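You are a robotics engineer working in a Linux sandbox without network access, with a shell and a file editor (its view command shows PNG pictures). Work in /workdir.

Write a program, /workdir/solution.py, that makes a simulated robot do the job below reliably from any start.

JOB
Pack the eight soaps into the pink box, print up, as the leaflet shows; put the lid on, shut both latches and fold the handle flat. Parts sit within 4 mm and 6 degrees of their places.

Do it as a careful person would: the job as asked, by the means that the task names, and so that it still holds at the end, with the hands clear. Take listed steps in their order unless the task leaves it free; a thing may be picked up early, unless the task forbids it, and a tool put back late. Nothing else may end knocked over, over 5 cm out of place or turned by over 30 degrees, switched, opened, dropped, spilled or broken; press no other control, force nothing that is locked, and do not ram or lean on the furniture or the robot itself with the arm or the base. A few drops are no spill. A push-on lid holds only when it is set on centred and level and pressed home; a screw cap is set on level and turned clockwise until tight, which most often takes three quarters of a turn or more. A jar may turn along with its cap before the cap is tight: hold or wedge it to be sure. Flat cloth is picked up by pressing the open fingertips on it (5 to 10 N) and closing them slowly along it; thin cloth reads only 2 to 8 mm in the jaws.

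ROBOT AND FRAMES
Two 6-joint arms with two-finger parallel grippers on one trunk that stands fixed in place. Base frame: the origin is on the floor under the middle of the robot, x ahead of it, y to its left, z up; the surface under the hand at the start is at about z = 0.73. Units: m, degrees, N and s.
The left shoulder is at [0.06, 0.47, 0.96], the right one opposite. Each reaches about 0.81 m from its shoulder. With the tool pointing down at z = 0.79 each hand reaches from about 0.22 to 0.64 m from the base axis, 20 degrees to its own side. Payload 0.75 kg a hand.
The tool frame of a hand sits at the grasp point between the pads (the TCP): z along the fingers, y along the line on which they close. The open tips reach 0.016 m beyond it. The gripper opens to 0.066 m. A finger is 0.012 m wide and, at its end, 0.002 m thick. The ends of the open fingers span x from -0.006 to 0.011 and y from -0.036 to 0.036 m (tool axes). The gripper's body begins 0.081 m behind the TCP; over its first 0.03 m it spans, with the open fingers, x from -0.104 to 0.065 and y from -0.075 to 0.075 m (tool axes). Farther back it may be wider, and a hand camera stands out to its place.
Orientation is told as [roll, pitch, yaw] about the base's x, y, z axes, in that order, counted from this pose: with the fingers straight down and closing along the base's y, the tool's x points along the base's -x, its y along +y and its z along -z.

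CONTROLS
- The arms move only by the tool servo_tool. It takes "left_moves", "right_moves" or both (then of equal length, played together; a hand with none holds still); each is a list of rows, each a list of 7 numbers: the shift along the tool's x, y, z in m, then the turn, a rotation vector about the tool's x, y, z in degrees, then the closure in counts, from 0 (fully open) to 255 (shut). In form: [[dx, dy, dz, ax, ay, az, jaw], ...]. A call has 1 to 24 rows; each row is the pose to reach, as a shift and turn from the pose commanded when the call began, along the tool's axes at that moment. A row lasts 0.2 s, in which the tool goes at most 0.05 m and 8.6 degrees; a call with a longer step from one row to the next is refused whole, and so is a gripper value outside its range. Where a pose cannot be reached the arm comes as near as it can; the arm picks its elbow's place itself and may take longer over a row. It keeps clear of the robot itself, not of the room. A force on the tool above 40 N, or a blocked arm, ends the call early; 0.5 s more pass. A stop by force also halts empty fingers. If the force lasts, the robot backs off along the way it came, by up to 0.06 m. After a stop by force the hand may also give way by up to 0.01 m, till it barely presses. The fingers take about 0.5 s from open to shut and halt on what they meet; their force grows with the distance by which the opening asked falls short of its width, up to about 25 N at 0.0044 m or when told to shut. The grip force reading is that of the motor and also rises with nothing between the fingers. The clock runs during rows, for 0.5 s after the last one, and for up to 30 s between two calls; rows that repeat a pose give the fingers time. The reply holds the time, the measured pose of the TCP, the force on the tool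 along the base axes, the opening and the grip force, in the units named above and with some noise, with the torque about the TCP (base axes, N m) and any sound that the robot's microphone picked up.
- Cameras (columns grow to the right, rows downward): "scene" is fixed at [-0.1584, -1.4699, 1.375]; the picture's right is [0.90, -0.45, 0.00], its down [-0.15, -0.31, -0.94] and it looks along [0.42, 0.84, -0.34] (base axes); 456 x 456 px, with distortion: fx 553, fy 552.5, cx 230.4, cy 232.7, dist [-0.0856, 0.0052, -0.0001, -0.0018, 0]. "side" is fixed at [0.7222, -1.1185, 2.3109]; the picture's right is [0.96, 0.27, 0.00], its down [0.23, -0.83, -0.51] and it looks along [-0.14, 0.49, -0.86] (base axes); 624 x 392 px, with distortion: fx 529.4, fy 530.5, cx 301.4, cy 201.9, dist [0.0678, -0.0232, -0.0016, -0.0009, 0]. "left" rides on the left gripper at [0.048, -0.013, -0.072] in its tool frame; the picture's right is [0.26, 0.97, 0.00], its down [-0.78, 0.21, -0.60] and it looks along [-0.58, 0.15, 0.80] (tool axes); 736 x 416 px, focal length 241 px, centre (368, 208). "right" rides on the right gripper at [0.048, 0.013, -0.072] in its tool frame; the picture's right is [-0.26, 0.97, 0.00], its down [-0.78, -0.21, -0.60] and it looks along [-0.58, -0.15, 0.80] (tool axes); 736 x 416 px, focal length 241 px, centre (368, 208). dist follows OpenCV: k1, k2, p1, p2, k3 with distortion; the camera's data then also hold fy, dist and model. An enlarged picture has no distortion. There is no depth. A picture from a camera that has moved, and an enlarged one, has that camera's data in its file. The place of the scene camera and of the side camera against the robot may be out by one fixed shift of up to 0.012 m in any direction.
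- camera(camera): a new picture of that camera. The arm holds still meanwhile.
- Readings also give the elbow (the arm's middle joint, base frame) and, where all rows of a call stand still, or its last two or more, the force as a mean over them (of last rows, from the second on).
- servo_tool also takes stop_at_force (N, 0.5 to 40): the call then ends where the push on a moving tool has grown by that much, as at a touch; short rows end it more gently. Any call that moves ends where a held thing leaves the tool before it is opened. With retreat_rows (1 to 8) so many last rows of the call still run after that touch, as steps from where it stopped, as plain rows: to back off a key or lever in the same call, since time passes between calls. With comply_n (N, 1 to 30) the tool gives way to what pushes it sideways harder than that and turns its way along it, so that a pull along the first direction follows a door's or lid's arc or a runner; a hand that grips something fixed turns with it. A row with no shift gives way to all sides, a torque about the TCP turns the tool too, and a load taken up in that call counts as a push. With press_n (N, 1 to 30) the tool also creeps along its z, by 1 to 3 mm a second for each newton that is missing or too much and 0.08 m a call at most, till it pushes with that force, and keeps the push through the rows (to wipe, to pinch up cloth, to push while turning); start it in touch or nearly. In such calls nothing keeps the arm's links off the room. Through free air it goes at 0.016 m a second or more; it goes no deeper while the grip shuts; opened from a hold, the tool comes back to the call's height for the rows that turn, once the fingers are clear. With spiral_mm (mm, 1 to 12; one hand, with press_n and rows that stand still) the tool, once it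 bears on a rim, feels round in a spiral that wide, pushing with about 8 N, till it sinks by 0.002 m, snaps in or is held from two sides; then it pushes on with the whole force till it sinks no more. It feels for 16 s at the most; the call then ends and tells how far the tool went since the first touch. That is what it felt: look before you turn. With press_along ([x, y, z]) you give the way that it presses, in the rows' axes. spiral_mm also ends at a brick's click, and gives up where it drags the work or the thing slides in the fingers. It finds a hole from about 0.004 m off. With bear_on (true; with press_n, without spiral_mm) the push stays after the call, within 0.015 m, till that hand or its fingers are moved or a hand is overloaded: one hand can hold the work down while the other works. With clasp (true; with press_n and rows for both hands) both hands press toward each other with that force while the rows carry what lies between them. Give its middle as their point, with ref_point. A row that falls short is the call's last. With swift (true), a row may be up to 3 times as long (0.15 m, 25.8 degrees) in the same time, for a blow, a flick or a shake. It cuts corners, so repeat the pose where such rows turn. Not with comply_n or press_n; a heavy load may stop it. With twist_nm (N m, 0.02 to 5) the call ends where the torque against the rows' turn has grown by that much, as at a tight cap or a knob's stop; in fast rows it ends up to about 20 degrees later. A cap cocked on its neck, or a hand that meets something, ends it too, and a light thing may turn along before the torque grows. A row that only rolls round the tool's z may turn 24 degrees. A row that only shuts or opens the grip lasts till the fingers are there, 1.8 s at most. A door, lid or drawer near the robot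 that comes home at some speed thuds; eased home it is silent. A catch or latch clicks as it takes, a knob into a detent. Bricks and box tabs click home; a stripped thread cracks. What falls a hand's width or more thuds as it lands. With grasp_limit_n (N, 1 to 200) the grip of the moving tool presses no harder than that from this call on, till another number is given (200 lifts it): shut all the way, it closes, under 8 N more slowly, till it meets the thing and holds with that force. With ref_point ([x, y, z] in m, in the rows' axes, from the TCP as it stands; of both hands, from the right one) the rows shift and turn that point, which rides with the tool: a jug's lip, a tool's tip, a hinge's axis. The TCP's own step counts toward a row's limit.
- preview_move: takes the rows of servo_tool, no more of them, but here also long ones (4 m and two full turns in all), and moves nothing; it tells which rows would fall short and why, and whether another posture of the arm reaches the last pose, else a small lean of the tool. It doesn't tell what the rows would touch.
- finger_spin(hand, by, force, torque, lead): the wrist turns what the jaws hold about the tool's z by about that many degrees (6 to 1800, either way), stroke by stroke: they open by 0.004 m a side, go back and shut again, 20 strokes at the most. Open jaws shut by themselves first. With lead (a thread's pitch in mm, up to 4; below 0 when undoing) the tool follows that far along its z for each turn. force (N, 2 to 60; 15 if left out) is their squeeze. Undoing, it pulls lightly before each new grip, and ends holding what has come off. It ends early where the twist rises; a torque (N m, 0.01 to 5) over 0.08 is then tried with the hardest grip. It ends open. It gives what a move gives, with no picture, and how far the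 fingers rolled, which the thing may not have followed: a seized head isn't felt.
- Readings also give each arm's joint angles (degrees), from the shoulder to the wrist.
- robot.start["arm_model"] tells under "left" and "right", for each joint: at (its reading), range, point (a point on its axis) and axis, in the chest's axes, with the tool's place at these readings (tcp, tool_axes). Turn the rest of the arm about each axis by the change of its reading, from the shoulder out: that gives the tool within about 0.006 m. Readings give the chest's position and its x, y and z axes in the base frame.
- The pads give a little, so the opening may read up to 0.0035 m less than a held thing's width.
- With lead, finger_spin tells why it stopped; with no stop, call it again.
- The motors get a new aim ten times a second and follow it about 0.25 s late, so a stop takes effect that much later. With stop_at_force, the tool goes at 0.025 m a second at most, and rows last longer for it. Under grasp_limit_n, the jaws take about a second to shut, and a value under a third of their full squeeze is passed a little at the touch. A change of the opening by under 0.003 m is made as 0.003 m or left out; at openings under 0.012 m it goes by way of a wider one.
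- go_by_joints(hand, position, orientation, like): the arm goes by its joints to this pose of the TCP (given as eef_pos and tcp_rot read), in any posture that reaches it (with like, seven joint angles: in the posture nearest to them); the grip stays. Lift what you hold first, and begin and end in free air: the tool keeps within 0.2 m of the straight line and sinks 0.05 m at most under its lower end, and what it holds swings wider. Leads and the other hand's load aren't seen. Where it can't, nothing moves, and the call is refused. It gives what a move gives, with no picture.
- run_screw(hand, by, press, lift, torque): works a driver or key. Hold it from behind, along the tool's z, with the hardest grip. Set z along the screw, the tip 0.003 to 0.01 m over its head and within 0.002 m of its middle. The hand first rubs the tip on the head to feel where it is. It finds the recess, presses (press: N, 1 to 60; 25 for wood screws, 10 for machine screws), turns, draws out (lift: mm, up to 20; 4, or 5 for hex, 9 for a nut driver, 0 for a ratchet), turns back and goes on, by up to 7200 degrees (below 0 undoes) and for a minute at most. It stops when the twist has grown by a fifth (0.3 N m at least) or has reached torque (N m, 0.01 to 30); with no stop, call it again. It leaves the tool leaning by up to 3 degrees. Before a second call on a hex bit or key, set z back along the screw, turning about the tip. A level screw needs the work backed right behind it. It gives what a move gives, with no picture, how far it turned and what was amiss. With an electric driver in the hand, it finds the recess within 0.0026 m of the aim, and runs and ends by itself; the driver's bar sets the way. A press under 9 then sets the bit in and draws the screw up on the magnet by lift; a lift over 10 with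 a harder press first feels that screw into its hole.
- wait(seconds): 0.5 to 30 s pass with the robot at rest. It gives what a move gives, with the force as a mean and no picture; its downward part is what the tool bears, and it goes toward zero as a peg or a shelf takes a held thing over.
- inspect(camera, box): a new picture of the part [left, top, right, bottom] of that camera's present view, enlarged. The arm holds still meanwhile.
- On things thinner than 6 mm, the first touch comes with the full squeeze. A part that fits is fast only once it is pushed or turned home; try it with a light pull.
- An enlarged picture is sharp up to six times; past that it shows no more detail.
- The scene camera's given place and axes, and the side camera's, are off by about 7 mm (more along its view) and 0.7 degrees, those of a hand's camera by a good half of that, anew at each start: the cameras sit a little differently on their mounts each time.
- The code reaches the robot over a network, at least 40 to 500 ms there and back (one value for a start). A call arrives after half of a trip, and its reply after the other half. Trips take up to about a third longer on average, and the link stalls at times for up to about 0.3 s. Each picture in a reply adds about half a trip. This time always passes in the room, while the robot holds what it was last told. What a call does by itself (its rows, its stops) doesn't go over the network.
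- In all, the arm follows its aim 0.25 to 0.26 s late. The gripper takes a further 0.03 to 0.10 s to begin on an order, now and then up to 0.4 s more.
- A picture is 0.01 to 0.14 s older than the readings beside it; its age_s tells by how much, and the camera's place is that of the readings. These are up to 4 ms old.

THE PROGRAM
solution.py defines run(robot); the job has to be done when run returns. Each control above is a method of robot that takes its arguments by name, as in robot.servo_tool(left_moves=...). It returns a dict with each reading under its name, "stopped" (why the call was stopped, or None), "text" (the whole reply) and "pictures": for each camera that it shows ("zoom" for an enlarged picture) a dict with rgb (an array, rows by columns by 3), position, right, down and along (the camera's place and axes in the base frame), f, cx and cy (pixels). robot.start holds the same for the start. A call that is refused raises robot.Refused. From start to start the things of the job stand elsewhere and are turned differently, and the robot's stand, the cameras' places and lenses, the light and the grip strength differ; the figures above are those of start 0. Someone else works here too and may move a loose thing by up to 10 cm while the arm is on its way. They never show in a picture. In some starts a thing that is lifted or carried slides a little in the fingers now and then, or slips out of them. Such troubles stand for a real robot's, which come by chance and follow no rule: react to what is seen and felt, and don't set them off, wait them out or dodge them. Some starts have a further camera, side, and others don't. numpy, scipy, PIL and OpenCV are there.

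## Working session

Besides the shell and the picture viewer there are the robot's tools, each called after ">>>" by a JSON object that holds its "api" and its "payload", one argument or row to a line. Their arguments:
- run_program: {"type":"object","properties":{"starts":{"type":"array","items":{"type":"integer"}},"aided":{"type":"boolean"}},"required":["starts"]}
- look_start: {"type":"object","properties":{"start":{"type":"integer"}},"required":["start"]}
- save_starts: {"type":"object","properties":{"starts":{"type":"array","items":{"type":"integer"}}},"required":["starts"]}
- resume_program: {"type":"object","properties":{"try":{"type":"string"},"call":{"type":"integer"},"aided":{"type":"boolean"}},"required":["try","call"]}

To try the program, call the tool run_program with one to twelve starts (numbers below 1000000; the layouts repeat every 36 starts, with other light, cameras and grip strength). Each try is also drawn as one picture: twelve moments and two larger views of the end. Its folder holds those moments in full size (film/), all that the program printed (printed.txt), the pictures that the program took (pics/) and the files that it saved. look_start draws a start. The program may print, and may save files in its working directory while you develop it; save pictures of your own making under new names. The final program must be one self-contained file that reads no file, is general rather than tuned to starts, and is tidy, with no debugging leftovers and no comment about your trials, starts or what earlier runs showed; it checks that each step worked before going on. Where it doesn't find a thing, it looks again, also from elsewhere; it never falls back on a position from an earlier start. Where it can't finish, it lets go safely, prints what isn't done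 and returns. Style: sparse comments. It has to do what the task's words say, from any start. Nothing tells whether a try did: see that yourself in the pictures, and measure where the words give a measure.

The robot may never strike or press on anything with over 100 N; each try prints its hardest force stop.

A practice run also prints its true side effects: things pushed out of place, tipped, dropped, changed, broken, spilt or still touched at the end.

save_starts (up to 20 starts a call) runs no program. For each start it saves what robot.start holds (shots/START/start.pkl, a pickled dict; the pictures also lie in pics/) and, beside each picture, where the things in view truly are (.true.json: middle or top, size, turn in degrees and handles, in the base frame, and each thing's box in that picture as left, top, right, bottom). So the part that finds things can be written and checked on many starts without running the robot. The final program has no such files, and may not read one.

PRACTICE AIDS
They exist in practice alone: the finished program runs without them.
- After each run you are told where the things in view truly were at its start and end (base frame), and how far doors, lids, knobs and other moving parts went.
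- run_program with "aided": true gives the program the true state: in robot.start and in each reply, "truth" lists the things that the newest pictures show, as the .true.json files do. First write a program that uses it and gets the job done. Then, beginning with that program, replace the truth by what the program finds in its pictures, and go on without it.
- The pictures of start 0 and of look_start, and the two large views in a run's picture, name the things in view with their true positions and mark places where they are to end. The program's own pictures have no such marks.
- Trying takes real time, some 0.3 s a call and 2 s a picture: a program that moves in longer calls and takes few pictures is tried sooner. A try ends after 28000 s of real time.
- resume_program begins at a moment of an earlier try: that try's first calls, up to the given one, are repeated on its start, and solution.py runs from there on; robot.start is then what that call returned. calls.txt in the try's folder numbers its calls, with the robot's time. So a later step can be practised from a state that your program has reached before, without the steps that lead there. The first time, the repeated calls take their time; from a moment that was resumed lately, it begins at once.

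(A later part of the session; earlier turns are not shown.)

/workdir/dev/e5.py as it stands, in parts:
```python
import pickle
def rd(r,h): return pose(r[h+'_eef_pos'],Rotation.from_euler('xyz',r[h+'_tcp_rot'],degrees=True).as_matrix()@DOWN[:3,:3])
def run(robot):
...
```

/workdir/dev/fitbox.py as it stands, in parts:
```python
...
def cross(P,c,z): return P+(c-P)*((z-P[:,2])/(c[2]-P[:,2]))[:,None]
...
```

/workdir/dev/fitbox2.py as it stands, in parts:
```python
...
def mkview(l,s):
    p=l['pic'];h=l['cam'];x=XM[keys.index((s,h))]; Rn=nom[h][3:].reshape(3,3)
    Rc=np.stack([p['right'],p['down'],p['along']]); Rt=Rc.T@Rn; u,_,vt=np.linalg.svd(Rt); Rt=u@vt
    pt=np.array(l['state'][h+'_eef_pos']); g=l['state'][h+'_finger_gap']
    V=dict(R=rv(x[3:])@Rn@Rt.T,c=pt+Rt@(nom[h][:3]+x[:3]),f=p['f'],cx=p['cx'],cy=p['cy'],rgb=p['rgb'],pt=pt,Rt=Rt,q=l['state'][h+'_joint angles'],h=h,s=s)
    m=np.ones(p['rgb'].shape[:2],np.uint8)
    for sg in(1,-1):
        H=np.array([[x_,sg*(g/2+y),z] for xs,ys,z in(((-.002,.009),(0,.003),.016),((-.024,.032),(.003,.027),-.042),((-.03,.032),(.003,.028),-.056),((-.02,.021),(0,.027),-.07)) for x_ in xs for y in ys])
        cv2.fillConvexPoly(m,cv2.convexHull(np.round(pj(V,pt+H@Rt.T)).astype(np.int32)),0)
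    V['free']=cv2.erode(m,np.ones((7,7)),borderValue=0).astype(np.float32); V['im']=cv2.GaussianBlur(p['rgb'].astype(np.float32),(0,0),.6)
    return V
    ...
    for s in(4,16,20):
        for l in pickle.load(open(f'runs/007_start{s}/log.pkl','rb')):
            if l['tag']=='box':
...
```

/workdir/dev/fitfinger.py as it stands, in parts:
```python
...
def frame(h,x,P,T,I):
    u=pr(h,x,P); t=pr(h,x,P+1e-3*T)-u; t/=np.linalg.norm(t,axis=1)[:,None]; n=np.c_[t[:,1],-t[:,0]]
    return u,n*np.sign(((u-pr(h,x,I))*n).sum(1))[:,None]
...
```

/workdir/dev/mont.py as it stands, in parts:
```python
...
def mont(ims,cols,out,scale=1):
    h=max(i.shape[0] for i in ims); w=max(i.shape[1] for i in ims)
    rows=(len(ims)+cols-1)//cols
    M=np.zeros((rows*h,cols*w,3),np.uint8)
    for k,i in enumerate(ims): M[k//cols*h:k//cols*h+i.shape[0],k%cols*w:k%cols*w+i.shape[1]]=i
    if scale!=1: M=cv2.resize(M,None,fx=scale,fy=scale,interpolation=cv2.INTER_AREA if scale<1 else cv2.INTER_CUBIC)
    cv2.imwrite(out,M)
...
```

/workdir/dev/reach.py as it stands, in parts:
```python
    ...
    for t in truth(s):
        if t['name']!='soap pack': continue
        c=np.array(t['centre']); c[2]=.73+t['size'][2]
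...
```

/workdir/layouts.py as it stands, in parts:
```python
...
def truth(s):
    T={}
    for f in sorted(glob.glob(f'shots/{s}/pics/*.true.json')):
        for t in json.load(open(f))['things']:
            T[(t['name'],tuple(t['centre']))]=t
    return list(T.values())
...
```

View /workdir/pics/m.png

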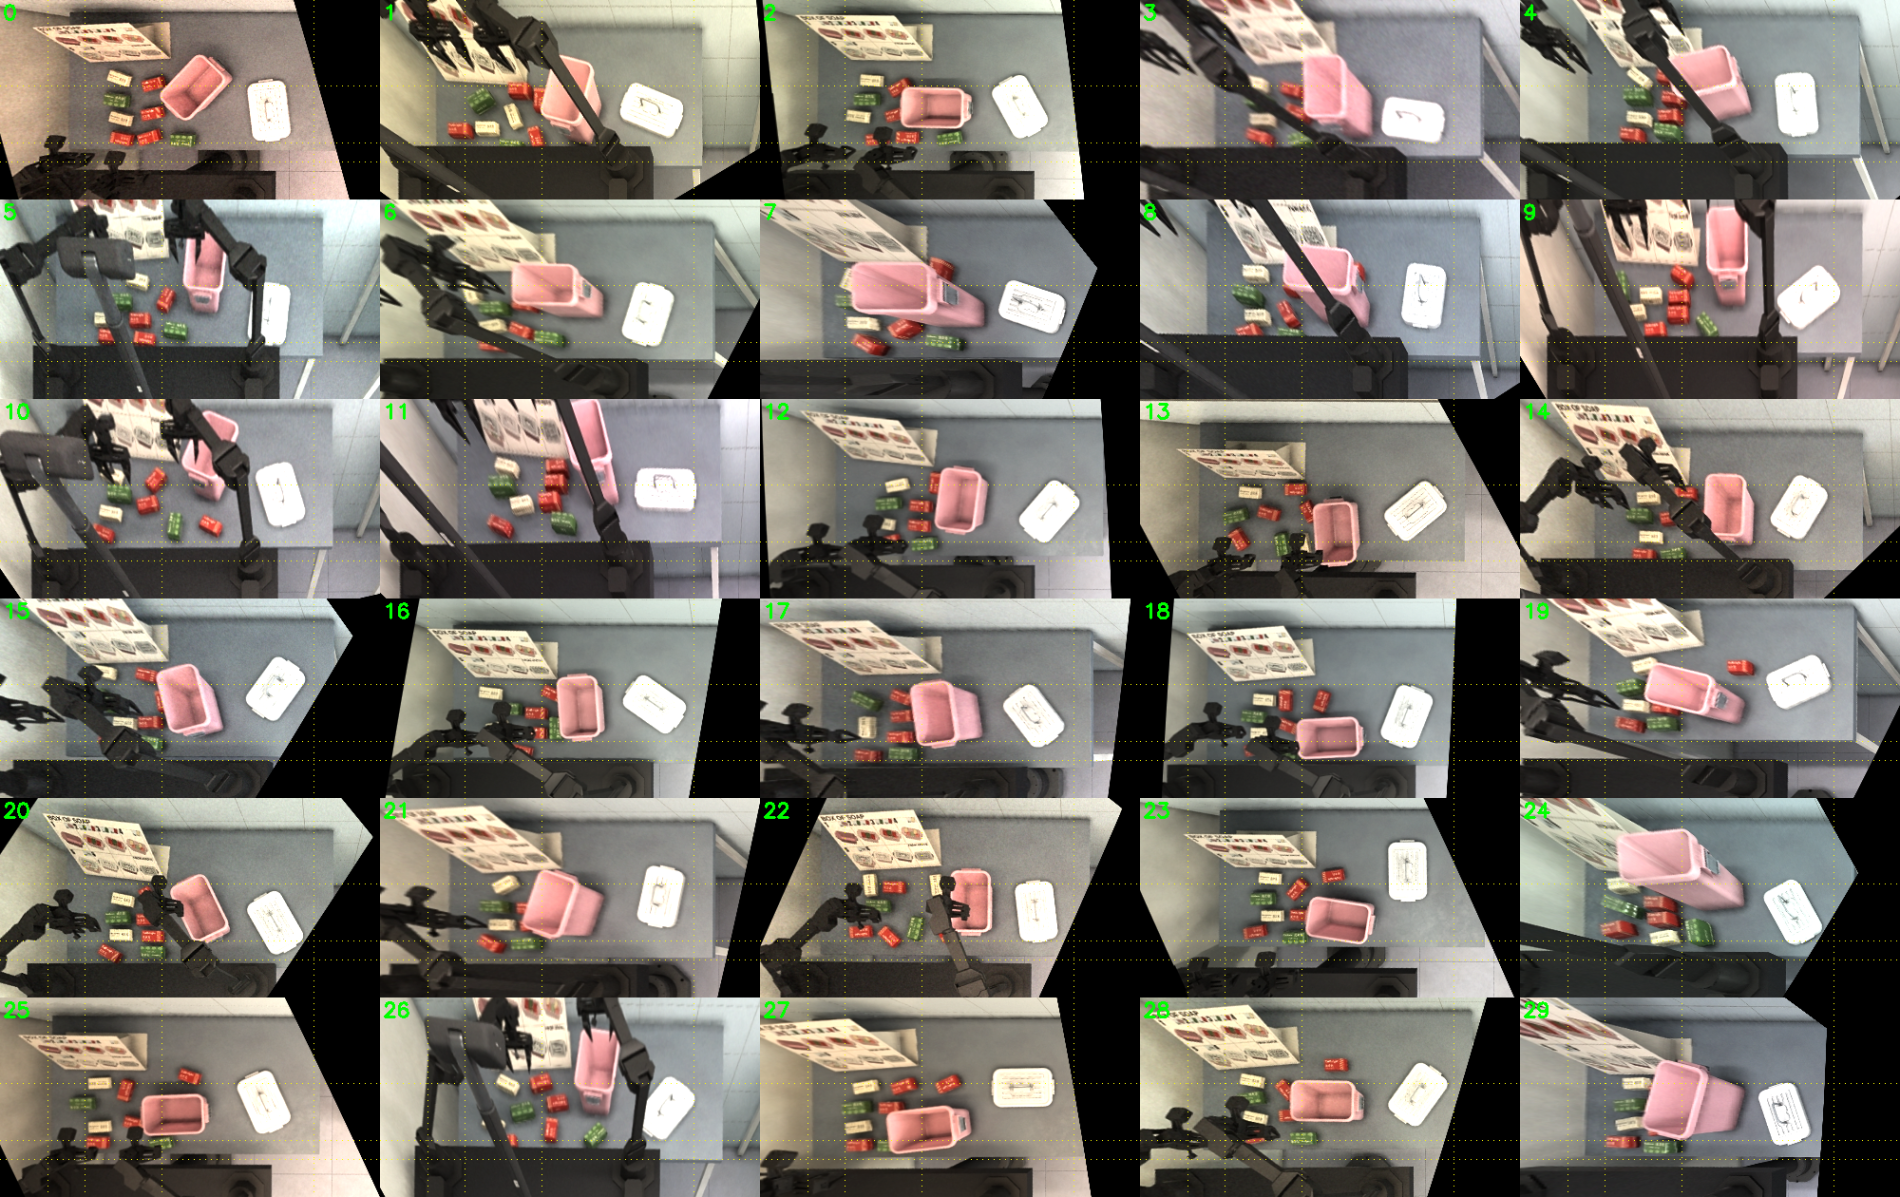

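```bash
cd /workdir; cat > dev/src/a_core.py <<'EOF'
"""Pack eight soaps into the pink box, put the lid on, shut the latches, fold the handle."""
import base64
import itertools

import cv2
import numpy as np
from scipy.spatial.transform import Rotation

# ---------------------------------------------------------------- poses (4 x 4, or stacks of them)

DEG = np.pi / 180
TABLE = 0.73


def pose(p=(0, 0, 0), R=np.eye(3)):
    p, R = np.asarray(p, float), np.asarray(R)
    T = np.zeros(np.broadcast_shapes(p.shape[:-1], R.shape[:-2]) + (4, 4))
    T[..., :3, :3], T[..., :3, 3], T[..., 3, 3] = R, p, 1
    return T


def shift(x=0.0, y=0.0, z=0.0):
    return pose(np.stack(np.broadcast_arrays(x, y, z), -1))


def turn(axis, degrees):
    c, s = np.cos(degrees * DEG), np.sin(degrees * DEG)
    i, j = ((1, 2), (2, 0), (0, 1))['xyz'.index(axis)]
    T = np.tile(np.eye(4), np.shape(c) + (1, 1))
    T[..., i, i], T[..., i, j], T[..., j, i], T[..., j, j] = c, -s, s, c
    return T


def flat(x, y, yaw, z=TABLE):
    return shift(x, y, z) @ turn('z', yaw)


def inv(T):
    R = np.swapaxes(T[..., :3, :3], -1, -2)
    return pose(-(R @ T[..., :3, 3:])[..., 0], R)


def apply(T, points):
    return np.asarray(points) @ np.swapaxes(T[..., :3, :3], -1, -2) + T[..., None, :3, 3]


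def from_twist(twist):
    """Shift in m, then rotation vector in radians."""
    return pose(twist[..., :3], Rotation.from_rotvec(twist[..., 3:]).as_matrix())


def to_twist(T):
    return np.concatenate([T[..., :3, 3], Rotation.from_matrix(T[..., :3, :3]).as_rotvec()], -1)


def adjoint(T):
    R = T[:3, :3]
    return np.block([[R, np.cross(T[:3, 3], R.T).T], [np.zeros((3, 3)), R]])


def between(A, B, parts):
    """Poses at these parts of the straight way from A to B."""
    return A @ from_twist(np.outer(parts, to_twist(inv(A) @ B)))


def yaw_of(T):
    return np.arctan2(T[..., 1, 0], T[..., 0, 0]) / DEG


def tilt_of(T):
    return np.arccos(np.clip(T[..., 2, 2], -1, 1)) / DEG


def wrap(degrees, period=360):
    return (degrees + period / 2) % period - period / 2


def norm(v):
    return np.linalg.norm(v, axis=-1)


def unit(v):
    return v / (norm(v)[..., None] + 1e-12)


def spread(metres, degrees):
    return np.array([metres] * 3 + [degrees * DEG] * 3)


def grid(*axes):
    return np.stack(np.meshgrid(*axes, indexing='ij'), -1).reshape(-1, len(axes))


# ---------------------------------------------------------------- the robot

HANDS = ('right', 'left')
SHOULDER = {'left': np.array([0.06, 0.47, 0.96]), 'right': np.array([0.06, -0.47, 0.96])}
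UPPER_ARM, FOREARM, HAND = 0.3059, 0.3, 0.2
# Joints: azimuth, upper arm elevation, elbow bend, forearm roll, wrist bend, wrist roll.
JOINT_LOW = np.array([-110, 8, 6, -170, 10, -171])
JOINT_HIGH = np.array([110, 135, 150, 170, 123, 171])
DOWN = pose(R=np.diag([-1.0, 1.0, -1.0]))
TIP = shift(0.0035, 0, 0.0156)
OPEN = 0.066


def joint_frames(hand, q):
    T, frames = pose(SHOULDER[hand]), []
    angles = np.moveaxis(q * [1, -1, 1, 1, 1, 1], -1, 0)
    for axis, angle, length in zip('zyyxyx', angles, (0, UPPER_ARM, FOREARM, 0, 0, HAND)):
        T = T @ turn(axis, angle)
        frames.append(T)
        T = T @ shift(length)
    return frames + [T @ turn('y', 90)]


def forward(hand, q):
    return joint_frames(hand, q)[-1]


def joints(hand, T):
    """Joint angles for a tool pose; beyond reach the elbow bend turns negative."""
    wrist = T[..., :3, 3] - HAND * T[..., :3, 2] - SHOULDER[hand]
    cos = (norm(wrist) ** 2 - UPPER_ARM ** 2 - FOREARM ** 2) / (2 * UPPER_ARM * FOREARM)
    bend = np.arccos(np.clip(cos, -1, 1))
    azimuth = np.arctan2(wrist[..., 1], wrist[..., 0]) / DEG
    rise = (np.arctan2(wrist[..., 2], norm(wrist[..., :2]))
            + np.arctan2(FOREARM * np.sin(bend), UPPER_ARM + FOREARM * np.cos(bend))) / DEG
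    M = inv(turn('z', azimuth) @ turn('y', bend / DEG - rise)) @ T @ turn('y', -90)
    return np.stack([azimuth, rise, bend / DEG - 100 * np.maximum(cos - 1, 0),
                     np.arctan2(M[..., 1, 0], -M[..., 2, 0]) / DEG,
                     np.arccos(np.clip(M[..., 0, 0], -1, 1)) / DEG,
                     np.arctan2(M[..., 0, 1], M[..., 0, 2]) / DEG], -1)


def joint_margin(q):
    return np.minimum(q - JOINT_LOW, JOINT_HIGH - q).min(-1)


def gravity_torques(hand, q, load):
    frames = joint_frames(hand, q)
    elbow, wrist, tool = (frames[i][..., :3, 3] for i in (2, 4, 6))
    gripper = (wrist + tool) / 2 - 0.01 * frames[6][..., :3, 0]
    torques = []
    for i, axis in ((1, 1), (2, 1), (3, 0), (4, 1)):
        masses = ((elbow, 1.0 * (i < 2)), (wrist, 1.0 * (i < 3)), (gripper, 0.9), (tool, load))
        moment = sum(mass * (place - frames[i][..., :3, 3]) for place, mass in masses)
        torques.append((np.cross(moment, [0, 0, -9.8]) * frames[i][..., :3, axis]).sum(-1))
    return np.stack(torques, -1) * [-1, 1, 1, 1]


def finger_points(gap, heights=(0, 0.01, 0.02, 0.035, 0.057, 0.067)):
    """Corners of one finger's cross-sections at these heights over its tip, in the tool frame."""
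    return np.array([[x, gap / 2 + y, 0.0156 - h] for h in heights
                     for x in (-0.0011 - 0.38 * h, 0.0079 + 0.21 * h + 0.3 * max(h - 0.035, 0))
                     for y in (0.09 * h, min(0.0023 + 0.42 * h, 0.028))])


# ---------------------------------------------------------------- the things

SOAP = {'red': np.array([0.113, 0.058, 0.035]), 'green': np.array([0.121, 0.060, 0.044]),
        'cream': np.array([0.113, 0.056, 0.030])}
MASS = {'red': 0.202, 'green': 0.28, 'cream': 0.165, 'lid': 0.2}

# The box's frame lies in the middle of its foot, the lid's in the middle of its lower edge,
# a soap's in the middle of its printed face; x runs along each. Outlines are half length,
# half width and corner radius.
BOX_HEIGHT, BOX_FLOOR, SKIRT = 0.15, 0.003, 0.0157
RIM_OUT, RIM_IN = np.array([0.1462, 0.095, 0.0384]), np.array([0.1354, 0.084, 0.0287])
FOOT_OUT, FOOT_IN = np.array([0.1157, 0.0666, 0.021]), np.array([0.1141, 0.0647, 0.019])
BRACKET = np.array([0.1606, 0.0459, 0.137])
LID_OUT = np.array([0.151, 0.1, 0.043])


def outline_distance(points, outline):
    q = np.abs(points[..., :2]) - outline[..., :2] + outline[..., 2:]
    return norm(np.maximum(q, 0)) + np.minimum(q.max(-1), 0) - outline[..., 2]


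def outline_points(outline, z, along=18, across=8, corner=5):
    """Points and outward normals round a rounded rectangle."""
    a, b, r = outline
    angles = (np.arange(4 * corner) + 0.5) / corner * np.pi / 2
    rows = [[np.sign(c) * (a - r) + r * c, np.sign(s) * (b - r) + r * s, z, c, s, 0]
            for c, s in zip(np.cos(angles), np.sin(angles))]
    for s in (1, -1):
        rows += [[t * (a - r), s * b, z, 0, s, 0] for t in np.linspace(-1, 1, along)]
        rows += [[s * a, t * (b - r), z, s, 0, 0] for t in np.linspace(-1, 1, across)]
    return np.hsplit(np.array(rows), 2)


def block_corners(low, high):
    return grid(*zip(low, high))


EOF
cat > dev/src/b_vision.py <<'EOF'
# ---------------------------------------------------------------- pictures

PRINT_CELL = 0.001
PRINTS = {kind: cv2.imdecode(np.frombuffer(base64.b64decode(text), np.uint8), 0).astype(np.float32)
          for kind, text in PRINT_PICTURES.items()}


def blur(image, sigma):
    return cv2.GaussianBlur(image, (0, 0), sigma)


def sample(image, pixels):
    maps = (pixels - 0.5).astype(np.float32).reshape(-1, pixels.shape[-2], 2)
    return cv2.remap(image, maps, None, cv2.INTER_LINEAR).reshape(pixels.shape[:-1] + image.shape[2:])


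class View:
    """A hand camera's picture. Poses given to the fitting functions are in this camera's frame."""

    def __init__(self, picture, balance=1.0):
        self.rgb = blur(picture['rgb'].astype(np.float32), 0.6) * np.float32(balance)
        self.grey = self.rgb.mean(2)
        self.f, self.centre = picture['f'], np.array([picture['cx'], picture['cy']])
        self.free = np.zeros(self.grey.shape, np.float32)
        self.free[4:-4, 4:-4] = 1

    def project(self, points):
        return points[..., :2] / np.maximum(points[..., 2:], 0.004) * self.f + self.centre

    def hide(self, points, margin=4):
        hull = cv2.convexHull(np.round(self.project(points)).astype(np.int32))
        cv2.fillConvexPoly(self.free, hull, 0)
        cv2.polylines(self.free, [hull], True, 0, 2 * margin)

    def hide_fingers(self, mount, gap):
        for side in (1, -1):
            self.hide(apply(inv(mount), finger_points(gap, (0, 0.057, 0.072, 0.086)) * [1, side, 1]))

    def rectify(self, image, T, shape, cell):
        """The x-y plane of T as a picture with x to the right and y down, and where it is seen."""
        rows, columns = ((np.arange(n) - (n - 1) / 2) * cell for n in shape)
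        points = rows[:, None, None] * T[:3, 1] + columns[:, None] * T[:3, 0] + T[:3, 3]
        pixels = self.project(points)
        coarse = 0.4 * cell * self.f / max(T[2, 3], 0.05)
        seen = (sample(self.free, pixels) > 0.99) & (points[..., 2] > 0.02)
        return sample(blur(image, coarse) if coarse > 0.6 else image, pixels), seen.astype(np.float32)


class Sighting:
    """A thing's pose in the camera frame, with the information on a twist applied before it."""

    def __init__(self, T, information, match, seen):
        self.T, self.information, self.match, self.seen = T, information, match, seen


# ---------------------------------------------------------------- colours

def ramp(value, low, high):
    return np.clip((value - low) / (high - low), 0, 1)


def redness(rgb):
    return (rgb[..., 0] - rgb[..., 1]) / (rgb[..., 0] + rgb[..., 1] + 10)


def yellowness(rgb):
    return (rgb[..., 1] - rgb[..., 2]) / (rgb[..., 1] + rgb[..., 2] + 10)


def pinkness(rgb):
    return np.exp(-((redness(rgb) - 0.15) / 0.095) ** 4)


def colour_map(view, kind):
    red, yellow = redness(view.rgb), yellowness(view.rgb)
    if kind == 'red':
        return ramp(red, 0.2, 0.33)
    if kind == 'green':
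        return ramp(-red, 0.03, 0.08) * ramp(yellow, 0.04, 0.12)
    if kind == 'box':
        return pinkness(view.rgb) * ramp(-yellow, -0.08, -0.04)
    level = np.median(view.grey[view.free > 0])
    bright = ramp(view.grey / level, 1.1, 1.4) * ramp(-np.abs(red), -0.09, -0.06)
    return bright * ramp(yellow, 0.01, 0.045) if kind == 'cream' else bright


def find_blobs(view, camera, kind, half, z, count, margin=0.012, cell=0.005):
    """Likely places (x, y, yaw) of a rectangle of this colour at height z, best first."""
    middle = np.array([0.55, -0.22])
    shape = (int(1.6 / cell) | 1, int(0.9 / cell) | 1)
    colour, seen = view.rectify(colour_map(view, kind), inv(camera) @ shift(*middle, z), shape, cell)
    colour = (colour - 0.4) * seen
    n = int((norm(half) + margin) / cell) + 1
    cells = grid(*[np.arange(-n, n + 1) * cell] * 2)[:, ::-1]
    yaws, scores = np.arange(0, 180, 7.5), []
    for yaw in yaws:
        outside = (np.abs(cells @ turn('z', yaw)[:2, :2]) - half).max(1).reshape(2 * n + 1, -1)
        kernel = np.where(outside < 0, 1, -0.5 * (outside < margin)) / (outside < 0).sum()
        scores.append(cv2.filter2D(colour, -1, kernel.astype(np.float32), borderType=cv2.BORDER_CONSTANT))
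    best, turns, found = np.max(scores, 0), np.argmax(scores, 0), []
    while len(found) < count and best.max() > 0.15:
        row, column = np.unravel_index(best.argmax(), shape)
        place = middle + (np.array([column, row]) - (np.array(shape[::-1]) - 1) / 2) * cell
        found.append((*place, yaws[turns[row, column]]))
        cv2.circle(best, (int(column), int(row)), int(1.8 * half[1] / cell), 0, -1)
    return found


# ---------------------------------------------------------------- soaps, by their print

def print_detail(patch, seen, sigma):
    def mean(image, s):
        return blur(image * seen, s) / (blur(seen, s) + 1e-3)

    detail = mean(patch, sigma) - mean(patch, 3.5 * sigma)
    energy = mean(detail ** 2, 9)
    return detail / np.sqrt(energy + 0.3 * energy[seen > 0].mean() + 1e-3)


def search_print(view, kind, T, reach, turns):
    """The poses near T at which the print fits best, one for each turn, best first."""
    cell = 2 * PRINT_CELL
    model = cv2.resize(PRINTS[kind], None, fx=0.5, fy=0.5, interpolation=cv2.INTER_AREA)
    model = print_detail(model, np.ones_like(model), 0.9)
    n, found = int(reach / cell), []
    for angle in turns:
        turned = T @ turn('z', angle)
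        patch, seen = view.rectify(view.grey, turned, np.add(model.shape, 2 * n), cell)
        if seen.sum() > 0.25 * model.size:
            scores = cv2.matchTemplate(print_detail(patch, seen, 0.9) * seen, model, cv2.TM_CCORR)
            _, score, _, (column, row) = cv2.minMaxLoc(scores)
            found.append((score, turned @ shift((column - n) * cell, (row - n) * cell)))
    return [T for _, T in sorted(found, key=lambda item: -item[0])]


def fit_print(view, kind, T):
    model = PRINTS[kind]
    rows, columns = ((np.arange(n) - (n - 1) / 2) * PRINT_CELL for n in model.shape)
    points = grid(rows, columns, [0.0])[:, [1, 0, 2]]
    finest = max(0.8, 0.7 * norm(T[:3, 3]) / view.f / PRINT_CELL)
    for sigma in (2.5, 2.5, 2, 2, 1.5, 1.5, 1, 1, 0, 0, 0):
        sigma = max(sigma, finest)
        patch, seen = view.rectify(view.grey, T, model.shape, PRINT_CELL)
        weight = cv2.erode(seen, np.ones((3, 3)), borderValue=0).ravel()
        if weight.mean() < 0.2:
            return None
        wanted, got = print_detail(model, seen, sigma), print_detail(patch, seen, sigma)
        down, right = np.gradient((wanted + got) / 2, PRINT_CELL)
        ray = points - inv(T)[:3, 3]
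        slope = np.c_[right.ravel(), down.ravel()]
        slope = np.c_[slope, -(slope * ray[:, :2]).sum(1) / ray[:, 2]]
        J = np.c_[slope, np.cross(points, slope)]
        error = (wanted - got).ravel()
        robust = weight / (1 + blur((wanted - got) ** 2, 2).ravel() / 0.25)
        information = J.T * robust @ J / (10 * sigma ** 2 * (error ** 2 @ robust / robust.sum() + 0.02))
        normal = J.T * robust @ J + np.diag(spread(0.002, 1.5 if sigma > 1.8 else 4) ** -2)
        T = T @ from_twist(np.linalg.solve(normal, J.T @ (robust * error)))
    wanted, got = wanted.ravel() * weight, got.ravel() * weight
    back = adjoint(inv(T))
    return Sighting(T, back.T @ information @ back, wanted @ got / (norm(wanted) * norm(got)), weight.mean())


def see_soap(view, kind, T, reach=0.012, turns=(-8, -4, 0, 4, 8), tries=2):
    for guess in search_print(view, kind, T, reach, turns)[:tries]:
        sighting = fit_print(view, kind, guess)
        if sighting and sighting.match > 0.6:
            return sighting
    return None


# ---------------------------------------------------------------- fingers, box and lid, by their edges

def edge_pixels(view, T, points, along, outward):
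    pixels = view.project(apply(T, points))
    normals = unit(view.project(apply(T, points + 1e-4 * along)) - pixels)[:, ::-1] * [1, -1]
    side = ((view.project(apply(T, points + 1e-4 * outward)) - pixels) * normals).sum(1)
    return pixels, normals * np.sign(side)[:, None]


def find_edges(view, pixels, normals, radius, rate):
    """How far along its normal the edge lies from each pixel, and how clear it is."""
    steps = np.arange(-radius - 2, radius + 2.01, 0.5)
    line = pixels[:, None] + steps[:, None] * normals[:, None]
    tangents = (normals[:, ::-1] * [1, -1])[:, None]
    profile = np.mean([sample(view.rgb, line + k * tangents) for k in (-3, -1.5, 0, 1.5, 3)], 0)
    slope, steps, each = norm(profile[:, 5:-3] - profile[:, 3:-5]), steps[4:-4], np.arange(len(pixels))
    score = rate(profile[:, :-8], profile[:, 8:]) * np.sqrt(slope / (slope.max(1, keepdims=True) + 1e-6))
    k = np.clip((score * np.exp(-0.5 * (steps / radius) ** 2)).argmax(1), 3, len(steps) - 4)
    clear = score[each, k]
    k = k - 2 + np.argmax([slope[each, k + i] for i in range(-2, 3)], 0)
    a, b, c = (slope[each, k + i] for i in (-1, 0, 1))
    offsets = steps[k] + 0.5 * np.clip(0.5 * (a - c) / np.minimum(a - 2 * b + c, -1e-6), -1, 1)
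    return offsets, clear * (sample(view.free, pixels + offsets[:, None] * normals) > 0.99)


def fit_edges(view, T, edges, radii, prior=spread(0.02, 5)):
    """edges(eye) gives the visible points, their directions along and outward, and a rating of colours."""
    moved = np.zeros(6)
    for radius in radii:
        points, along, outward, rate = edges(inv(T)[:3, 3])
        pixels, normals = edge_pixels(view, T, points, along, outward)
        offsets, clear = find_edges(view, pixels, normals, radius, rate)
        shown = (sample(view.free, pixels) > 0.99) & (apply(T, points)[:, 2] > 0.02)
        used = shown & (clear > 0.25)
        if used.sum() < 12:
            return None
        targets, normals = (pixels + offsets[:, None] * normals)[used], normals[used]
        for _ in range(5):
            P = apply(T, points[used])
            error = ((targets - view.project(P)) * normals).sum(1)
            slope = np.c_[normals, -(normals * P[:, :2]).sum(1) / P[:, 2]] * view.f / P[:, 2:]
            J = np.c_[slope, np.cross(P, slope)]
            weight = 1 / (1 + (error / max(0.5, radius / 4 - 0.3)) ** 2)
            information = J.T * weight @ J
            step = np.linalg.solve(information + np.diag(prior ** -2.0), J.T @ (weight * error) - moved / prior ** 2)
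            T, moved = from_twist(step) @ T, moved + step
    return Sighting(T, information, (np.abs(error) < 1).sum() / shown.sum(), shown.mean())


def level_edges(points, outward, rate):
    return points, np.cross([0, 0, 1], outward), outward, rate


def brighter(a, b):
    return np.log((a.sum(-1) + 10) / (b.sum(-1) + 10))


def finger_edges(gap):
    lines = (((0.00856, 0.0023, 0.01555), (0.01587, 0.01735, -0.02), np.linspace(0.08, 0.7, 10)),
             ((0.0079, -0.0001, 0.01555), (-0.00114, -0.0001, 0.01555), np.linspace(0.3, 0.75, 5)),
             ((-0.00114, -0.0001, 0.01555), (-0.02105, 0.0054, -0.04), np.linspace(0.08, 0.9, 12)))
    points = np.vstack([a + np.outer(parts, np.subtract(b, a)) for a, b, parts in lines])
    along = np.vstack([np.tile(np.subtract(b, a), (len(parts), 1)) for a, b, parts in lines])
    one = (points + [0, gap / 2, 0], along, points - [0, 0.008, -0.015])
    both = [np.vstack([v, v * [1, -1, 1]]) for v in one]
    return lambda eye: (*both, lambda inner, outer: ramp(brighter(outer, inner), 0, 0.5))


def see_fingers(view, mount, gap):
    edges = finger_edges(gap)
    points, along, outward, _ = edges(None)
    T = inv(mount)
    normals = edge_pixels(view, T, points, along, outward)[1]
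    shifts = grid(*[np.arange(-0.013, 0.0131, 0.001)] * 3)
    pixels = view.project(apply(T, points) + shifts[:, None])
    light = np.log(blur(view.grey, 1.5) + 5)
    score = np.clip(sample(light, pixels + 3 * normals) - sample(light, pixels - 3 * normals), -0.2, 0.35)
    return fit_edges(view, pose(shifts[score.sum(1).argmax()]) @ T, edges, (6, 4, 3, 3), spread(0.006, 0.3))


def box_edges(eye):
    def ray_at(points, z):
        return points + (eye - points) * (z - points[:, 2:]) / (eye[2] - points[:, 2:] + 1e-9)

    def facing(points, outward):
        return (unit(eye - points) * outward).sum(1)

    top, opening = outline_points(RIM_OUT, BOX_HEIGHT), outline_points(RIM_IN, BOX_HEIGHT)
    skirt, foot = outline_points(RIM_OUT, BOX_HEIGHT - SKIRT), outline_points(FOOT_OUT, 0.001)
    ends = grid([1, -1], np.linspace(-0.8, 0.8, 6), [1]) * BRACKET
    bracket = ends, np.sign(ends) * [1, 0, 0]
    parts = ((opening, np.full(len(opening[0]), True)),
             (top, facing(*top) < 0),
             (skirt, (facing(*skirt) > 0.02) & (facing(*skirt) < 0.2) & (np.abs(skirt[0][:, 1]) > 0.065)),
             (foot, (facing(*foot) > 0.2) & (np.abs(foot[0][:, 1]) > 0.065)
              & (outline_distance(ray_at(foot[0], BOX_HEIGHT - SKIRT), RIM_OUT) > 0.004)),
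             (bracket, (facing(*bracket) < 0) & (outline_distance(ray_at(ends, BOX_HEIGHT), RIM_OUT) > 0.003)))
    points, outward = (np.vstack([part[i][visible] for part, visible in parts]) for i in (0, 1))
    is_opening = (np.arange(len(points)) < len(opening[0]))[:, None]

    def rate(inner, outer):
        return np.where(is_opening, pinkness(outer) * ramp(brighter(outer, inner), 0, 0.2),
                        pinkness(inner) * ramp(np.abs(redness(inner) - redness(outer)), 0, 0.1))

    return level_edges(points, outward, rate)


LID_PROFILE = np.array([[0, 0], [0, 0.012], [0.002, 0.016], [0.006, 0.018]])


def lid_edges(eye):
    points, outward = outline_points(LID_OUT, 0)
    keep = (np.abs(points[:, 1]) > 0.052)
    points, outward = points[keep], outward[keep]
    rings = points - LID_PROFILE[:, None, :1] * outward + LID_PROFILE[:, None, 1:] * [0, 0, 1]
    outermost = (((rings - eye) * outward).sum(-1) / np.maximum(eye[2] - rings[..., 2], 0.01)).argmax(0)
    return level_edges(rings[outermost, np.arange(len(points))], outward,
                       lambda inner, outer: ramp(brighter(inner, outer), 0, 0.25) * ramp(-redness(inner), -0.09, -0.05))


def see_outline(view, T, edges, radii=(12, 8, 6, 4, 3, 3)):
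    sighting = fit_edges(view, T, edges, radii)
    return sighting if sighting and sighting.match > 0.5 else None


EOF
cat > dev/build.py <<'EOF'
import sys,os,textwrap,base64
os.chdir('/workdir')
def prints():
    s='# Grey pictures of the printed faces, 1 mm a pixel (JPEG).\nPRINT_PICTURES = {\n'
    for k in('red','green','cream'):
        t=base64.b64encode(open(f'dev/print_{k}.jpg','rb').read()).decode()
        s+=f"    '{k}': (\n"+''.join(f"        '{t[i:i+108]}'\n" for i in range(0,len(t),108))+'    ),\n'
    return s+'}\n\n'
def source(*extra):
    fs=sorted(os.listdir('dev/src')); fs=[f for f in fs if f.endswith('.py')]
    s=open('dev/src/'+fs[0]).read()+prints()+''.join(open('dev/src/'+f).read() for f in fs[1:])
    return s.rstrip()+'\n'+''.join('\n\n'+open(e).read() for e in extra)
if __name__=='__main__':
    open('solution.py','w').write(source(*sys.argv[1:])); open('dev/sol.py','w').write(source())
EOF
python - <<'EOF'
import cv2,numpy as np
for k in('red','green','cream'): cv2.imwrite(f'/workdir/dev/print_{k}.jpg',np.zeros((50,100),np.uint8))
EOF
python dev/build.py; python - <<'EOF'
import sys,pickle; sys.path.insert(0,'/workdir/dev')
from sol import *
q=np.array([[10,40,70,20,60,30.],[-20,30,50,-50,80,100]]); print(joints('right',forward('right',q)), gravity_torques('right',q,0))
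EOF
```

```text
[[ 10.  40.  70.  20.  60.  30.]
 [-20.  30.  50. -50.  80. 100.]] [[-11.58808433   4.92834061  -0.17904553   0.04989615]
 [-12.73903093   5.21008493   0.67963874  -0.21458826]]
```

```bash
cd /workdir; cat > dev/src/c_world.py <<'EOF'
# ---------------------------------------------------------------- where things and hands truly are

# An arm's errors: joint offsets, sag under gravity, the tool's and the shoulder's seat, and a
# part that wanders with the posture.
ERROR_SPREAD = np.r_[1.5, 2, 2, 3, 3, 3.5, 0.15, 0.3, 1.5, 1.5,
                     spread(0.003, 1), spread(0.004, 0.4), spread(0.0007, 0.15)]
ERRORS = len(ERROR_SPREAD)


def true_tool(hand, q, error, load):
    bent = q + error[..., :6]
    bent[..., 1:5] += error[..., 6:10] * (gravity_torques(hand, q, load) + [10, -4, 0, 0])
    seat = pose(SHOULDER[hand]) @ from_twist(error[..., 16:22]) @ pose(-SHOULDER[hand])
    return seat @ forward(hand, bent) @ from_twist(error[..., 10:16] + error[..., 22:])


class Thing:
    def __init__(self, kind, slots):
        self.kind, self.slots, self.z = kind, slots, TABLE
        self.packed = self.held = False


class Estimate:
    """A Kalman filter over both arms' errors and the place (x, y, yaw) of each thing."""

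    def __init__(self):
        self.x, self.P = np.zeros(2 * ERRORS), np.diag(np.tile(ERROR_SPREAD, 2) ** 2)
        self.slots = {hand: np.arange(ERRORS) + i * ERRORS for i, hand in enumerate(HANDS)}
        self.last_joints = {hand: np.zeros(6) for hand in HANDS}

    def new_thing(self, kind):
        self.x, self.P = np.pad(self.x, (0, 3)), np.pad(self.P, (0, 3))
        return Thing(kind, np.arange(len(self.x) - 3, len(self.x)))

    def put(self, thing, T, z=None, doubt=(0.1, 0.1, 30)):
        self.x[thing.slots] = T[0, 3], T[1, 3], yaw_of(T)
        self.P[thing.slots] = self.P[:, thing.slots] = 0
        self.loosen(thing, doubt)
        thing.z = thing.z if z is None else z

    def loosen(self, thing, doubt):
        self.P[thing.slots, thing.slots] += np.square(doubt)

    def pose(self, thing):
        return flat(*self.x[thing.slots], thing.z)

    def tool(self, hand, q, load):
        return true_tool(hand, q, self.x[self.slots[hand]], load)

    def joints(self, hand, T, load):
        """The joint readings at which the tool truly is at T."""
        aim = T
        for _ in range(4):
            q = joints(hand, aim)
            q[..., 2] = np.maximum(q[..., 2], 1)
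            aim = forward(hand, q) @ inv(self.tool(hand, q, load)) @ T
        return joints(hand, aim)

    def follow(self, hand, q):
        kept = np.exp(-norm((q - self.last_joints[hand]) / [40, 40, 40, 80, 80, 120]))
        slots = self.slots[hand][-6:]
        self.x[slots] *= kept
        self.P[slots] *= kept
        self.P[:, slots] *= kept
        self.P[slots, slots] += (1 - kept ** 2) * ERROR_SPREAD[-6:] ** 2
        self.last_joints[hand] = q

    def update(self, thing, view, sighting, limit=35):
        """Takes in a sighting; False if it doesn't fit the thing lying level where it was."""
        slots = np.r_[self.slots[view.hand], thing.slots]
        carry = adjoint(sighting.T)
        noise = (np.linalg.inv(sighting.information + np.diag(spread(0.1, 30) ** -2))
                 + carry * spread(0.0004, 0.4 if thing.kind in SOAP else 0.1) ** 2 @ carry.T)
        x, step = self.x, 1e-5
        for _ in range(4):
            trial = x[slots] + step * np.eye(len(slots) + 1)[:, 1:]
            camera = true_tool(view.hand, view.q, trial[:, :ERRORS], view.load) @ view.mount
            miss = to_twist(sighting.T @ inv(flat(*trial[:, ERRORS:].T, thing.z)) @ camera)
            H = (miss[0] - miss[1:]).T / step
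            news = miss[0] + H @ (x - self.x)[slots]
            shared = self.P[:, slots] @ H.T
            trust = np.linalg.inv(H @ shared[slots] + noise)
            x = self.x + shared @ trust @ news
        self.surprise = news @ trust @ news
        if self.surprise > limit:
            return False
        self.x, self.P = x, self.P - shared @ trust @ shared.T
        self.P = (self.P + self.P.T) / 2
        return True


EOF
python dev/build.py
cat > dev/mkprint.py <<'EOF'
import sys,pickle; sys.path[:0]=['/workdir/dev','/workdir']
import sol
from sol import *; from mont import *; from layouts import truth
from scipy.optimize import least_squares
np.set_printoptions(suppress=True,precision=2,linewidth=170)
MOUNT={h:pose((0.0483,s*0.0129,-0.0722),Rotation.from_matrix(np.array([[-s*.256,.9667,0],[-.7758,-s*.2054,-.5966],[-.5768,-s*.1528,.8025]]).T).as_matrix()) for h,s in(('left',-1),('right',1))}
def rd(r,h): return pose(r[h+'_eef_pos'],Rotation.from_euler('xyz',r[h+'_tcp_rot'],degrees=True).as_matrix()@DOWN[:3,:3])
def load(s,h,tags):
    L=pickle.load(open(f'runs/007_start{s}/log.pkl','rb')); Ts=[]
    for l in L[:10]:
        g=l['state'][h+'_finger_gap']
        if l['cam']==h and g>.03:
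            S=see_fingers(View(l['pic']),MOUNT[h],g); Ts.append(to_twist(inv(MOUNT[h])@inv(S.T))); print(s,h,g,Ts[-1]/spread(.001,1),round(S.match,2))
    mount=MOUNT[h]@from_twist(np.mean(Ts,0)); out=[]
    for l in L:
        if l['tag'] in tags:
            v=View(l['pic']); v.hand=h; v.mount=mount; v.q=joints(h,rd(l['state'],h)); v.load=0; v.hide_fingers(mount,.066); v.s=s; v.tag=l['tag']; out.append(v)
    return out
SH={'red':(52,104),'green':(54,112),'cream':(50,104)}
if __name__=='__main__':
    V=sum((load(s,'left',('soap','soapz')) for s in(4,16,20)),[])
    KIND={35:'red',44:'green',30:'cream'}
    soaps=[(s,KIND[round(t['size'][2]*1000)],t['centre'][0],t['centre'][1],t['yaw']) for s in(4,16,20) for t in truth(s) if t['name']=='soap pack']
    E={s:np.zeros(ERRORS) for s in(4,16,20)}; SP=np.array([p[2:] for p in soaps],float)
    cam=lambda v:true_tool('left',v.q,E[v.s],0)@v.mount
    Tn=lambda i,v:inv(cam(v))@flat(*SP[i],TABLE+SOAP[soaps[i][1]][2])
    # bootstrap arm errors with colour blobs
    for s in E:
        obs=[]
        for v in V:
            if v.s!=s or v.tag!='soap': continue
            for k in SOAP:
                for x,y,a in find_blobs(v,cam(v),k,SOAP[k][:2]/2+[.004,0],TABLE+SOAP[k][2],4,cell=.003):
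                    c=[(np.hypot(x-p[2],y-p[3]),i) for i,p in enumerate(soaps) if p[0]==s and p[1]==k]; d,i=min(c)
                    P=apply(inv(cam(v)),[[x,y,TABLE+SOAP[k][2]]])
                    if d<.04 and v.rectify(v.grey,inv(cam(v))@flat(x,y,a,.765),(30,60),.002)[1].mean()>.99: obs.append((v,i,v.project(P)[0]))
        def r(e):
            E[s]=e*ERROR_SPREAD; return np.r_[np.concatenate([(v.project(Tn(i,v)[:3,3])-u)/3 for v,i,u in obs]),e]
        o=least_squares(r,np.zeros(ERRORS),loss='soft_l1'); r(o.x); print(s,len(obs),np.median(np.abs(o.fun[:-ERRORS]))*3)
    def patches(k,HH=None):
        out=[]
        for v in V:
            for i,p in enumerate(soaps):
                if p[0]==v.s and p[1]==k and v.tag=='soapz':
                    a,m=v.rectify(v.grey,Tn(i,v),SH[k],.001)
                    if m.mean()>.999: out.append(a)
        return out
    for k in SOAP: sol.PRINTS[k]=patches(k)[2 if k=='red' else 1]
    for it in range(3):
        obs=[]
        for v in V:
            for i,p in enumerate(soaps):
                if p[0]!=v.s: continue
                k=p[1]; T=Tn(i,v)
                if v.rectify(v.grey,T,SH[k],.001)[1].mean()<.9: continue
                S=see_soap(v,k,T)
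                if S is None: print('miss',v.s,k,v.tag,norm(T[:3,3])); continue
                a,m=v.rectify(v.grey,S.T,SH[k],.001); sg=.8 if v.tag=='soapz' else 1.1
                try: cc,H=cv2.findTransformECC(print_detail(sol.PRINTS[k],m,sg),print_detail(a,m,sg),np.eye(3,dtype=np.float32),cv2.MOTION_HOMOGRAPHY,(3,40,1e-5),(m>0).astype(np.uint8),1)
                except cv2.error: continue
                c=(np.array(SH[k][::-1])-1)/2; G=grid([-35,35.],[-15,15.]); W=cv2.perspectiveTransform((G+c)[None],H)[0]-c
                if cc>.7: obs.append((v,i,v.project(apply(S.T,np.c_[W/1000,np.zeros(4)])),H,S.T,cc))
        ks=list(SOAP); SP0=np.array([p[2:] for p in soaps],float)
        def unpack(x):
            global SP
            for j,s in enumerate(E): E[s]=x[j*ERRORS:(j+1)*ERRORS]*ERROR_SPREAD
            n=3*ERRORS; SP=SP0+x[n:n+72].reshape(-1,3)*[.0003,.0003,.3]; return {k:G+x[n+72:n+96].reshape(3,4,2)[j]*10 for j,k in enumerate(ks)},x[n+96:].reshape(-1,6)
        poses=sorted({(v.s,*np.round(v.q/2)) for v in V}); pid={id(v):poses.index((v.s,*np.round(v.q/2))) for v in V}
        Q=np.array([o[0].q for o in obs]); MT=np.array([o[0].mount for o in obs]); I=np.array([o[1] for o in obs]); PI=np.array([pid[id(o[0])] for o in obs]); U=np.array([(o[2]-o[0].centre)/o[0].f for o in obs]); ZZ=np.array([TABLE+SOAP[soaps[i][1]][2] for i in I])
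        def r(x):
            C,J=unpack(x); c=true_tool('left',Q,np.array([E[o[0].s] for o in obs]),0)@from_twist(J[PI]*spread(.0005,.1))@MT
            P=apply(inv(c)@flat(*SP[I].T,ZZ),np.array([np.c_[C[soaps[i][1]]/1000,np.zeros(4)] for i in I]))
            return np.r_[((P[...,:2]/P[...,2:]-U)*P[...,2:]).ravel()/.0002,x]
        x0=np.r_[np.concatenate([E[s]/ERROR_SPREAD for s in E]),np.zeros(96+6*len(poses))]
        x=x0
        for _ in range(6):
            f=r(x); Jm=np.stack([(r(x+1e-5*e)-f)/1e-5 for e in np.eye(len(x))],1); w=np.r_[1/(1+(f[:-len(x)]/2)**2) if _>1 else np.ones(len(f)-len(x)),np.ones(len(x))]; x=x-np.linalg.solve(Jm.T*w@Jm,Jm.T@(w*f))
        f=r(x); C,J=unpack(x); print(it,len(obs),'res mm',np.median(np.abs(f[:-len(x)]))*.2,'jitter',J.std(0),'soap',x[3*ERRORS:3*ERRORS+72].std()); [print(k,(C[k]-G).ravel()) for k in C]; [print(E[s][:10]) for s in E]
        for k in ks:
            c=(np.array(SH[k][::-1])-1)/2; Hk=cv2.getPerspectiveTransform((C[k]+c).astype(np.float32),(G+c).astype(np.float32)); st=[]
            for v,i,u,H,T,cc in obs:
                if soaps[i][1]!=k or v.tag!='soapz': continue
                Hi=cv2.getPerspectiveTransform(((C[k]+c+.5)*3-.5).astype(np.float32),(u-.5).astype(np.float32)); sz=(SH[k][1]*3,SH[k][0]*3)
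                a=cv2.warpPerspective(v.grey,Hi,sz,flags=cv2.INTER_LINEAR|cv2.WARP_INVERSE_MAP); m=cv2.warpPerspective(v.free,Hi,sz,flags=cv2.INTER_LINEAR|cv2.WARP_INVERSE_MAP)
                if m.min()>.99: a=cv2.resize(a,SH[k][::-1],interpolation=cv2.INTER_AREA); st.append((a-np.median(a))/(np.percentile(a,97)-np.percentile(a,3)))
            t=np.median(st,0); sol.PRINTS[k]=t=((t-t.min())/np.ptp(t)*220+18).astype(np.float32); cv2.imwrite(f'dev/print_{k}.png',t)
            cv2.imwrite(f'dev/print_{k}.jpg',t.astype(np.uint8),[cv2.IMWRITE_JPEG_QUALITY,55,cv2.IMWRITE_JPEG_OPTIMIZE,1]); print(k,len(st))
    mont([cv2.resize(cv2.imread(f'dev/print_{k}.jpg'),None,fx=4,fy=4)[::-1] for k in ks],3,'pics/m.png')
EOF
time python dev/mkprint.py; ls -l dev/print*.jpg
```

```text
4 left 0.0659 [-0.1   1.29 -3.53 -0.05 -0.01 -0.15] 0.98
4 left 0.0499 [-0.07  1.26 -3.34 -0.03 -0.01 -0.14] 1.0
4 left 0.033 [-0.03  1.3  -3.34  0.01 -0.03 -0.12] 1.0
16 left 0.0659 [-0.21  1.77 -0.73 -0.11 -0.01  0.43] 0.98
16 left 0.05 [-0.28  1.75 -0.74 -0.1   0.03  0.39] 0.98
16 left 0.0331 [-0.32  1.86 -0.97 -0.05  0.06  0.35] 0.98
20 left 0.0659 [-2.28  4.82 -1.8   0.03  0.19 -0.15] 0.94
20 left 0.05 [-2.25  4.9  -1.9   0.06  0.17 -0.12] 1.0
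20 left 0.033 [-2.2   4.85 -1.79  0.06  0.13 -0.1 ] 1.0
4 23 2.756003588695279
16 22 1.8358523618768035
20 36 1.916815413709628
miss 4 red soap 0.3191094778481762
miss 16 red soap 0.43582280104056365
0 138 res mm 0.08175004617596063 jitter [0.76 0.64 0.68 0.42 0.58 0.7 ] soap 0.7694394383259263
red [-0.94  0.68 -1.08 -0.71 -3.58  1.13 -3.45 -0.52]
green [ 2.16 -1.39  2.   -2.54 -0.55 -1.53 -0.55 -2.56]
cream [-0.81  1.67 -0.72  0.39 -3.47  1.29 -3.41  0.19]
[ 0.49 -0.07  0.09 -1.47 -1.85  3.57 -0.06  0.49  0.3  -0.62]
[ 0.56 -0.15  0.26 -1.66 -0.59 -2.39 -0.02  0.1   0.5   0.45]
[ 0.45  0.81  0.41 -1.28  0.27 -3.66  0.04 -0.05 -0.05 -0.33]
red 12
green 9
cream 10
miss 4 red soap 0.3134348043374358
1 137 res mm 0.07688042304209837 jitter [0.73 0.66 0.69 0.33 0.64 0.67] soap 0.7234768469423388
red [-0.06  0.06  0.01  0.2  -0.03  0.1  -0.08  0.09]
green [-0.03  0.1   0.14  0.07 -0.    0.06 -0.05  0.07]
cream [ 0.01  0.18 -0.02  0.01 -0.01  0.23 -0.04  0.09]
[ 0.5  -0.33  0.02 -1.39 -1.93  3.56 -0.07  0.46  0.11 -0.22]
[ 0.51 -0.05  0.3  -1.64 -0.56 -2.44 -0.01  0.05  0.35  0.26]
[ 0.45  0.8   0.39 -1.23  0.31 -3.67  0.02 -0.08 -0.18  0.08]
red 12
green 9
cream 10
miss 4 red soap 0.313470136919083
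2 136 res mm 0.07981195658199124 jitter [0.73 0.66 0.69 0.33 0.64 0.66] soap 0.7298277892992806
red [ 0.01 -0.01 -0.01 -0.02 -0.    0.04  0.01  0.04]
green [ 0.05  0.02  0.08 -0.01 -0.07  0.01 -0.05 -0.01]
cream [ 0.03 -0.    0.01 -0.06  0.01  0.03  0.01 -0.02]
[ 0.51 -0.33  0.01 -1.39 -1.92  3.56 -0.07  0.47  0.11 -0.22]
[ 0.52 -0.09  0.28 -1.66 -0.53 -2.42 -0.01  0.05  0.28  0.23]
[ 0.45  0.8   0.38 -1.23  0.31 -3.67  0.02 -0.08 -0.16  0.09]
red 12
green 9
cream 10
-rw-r--r-- 1 agent agent 1082 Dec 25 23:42 dev/print_cream.jpg
-rw-r--r-- 1 agent agent 1244 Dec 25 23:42 dev/print_green.jpg
-rw-r--r-- 1 agent agent 1191 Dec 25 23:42 dev/print_red.jpg[ WARN:0@39.904] global loadsave.cpp:1063 imwrite_ Unsupported depth image for selected encoder is fallbacked to CV_8U.

real	0m55.467s
user	0m56.980s
sys	0m0.673s
```

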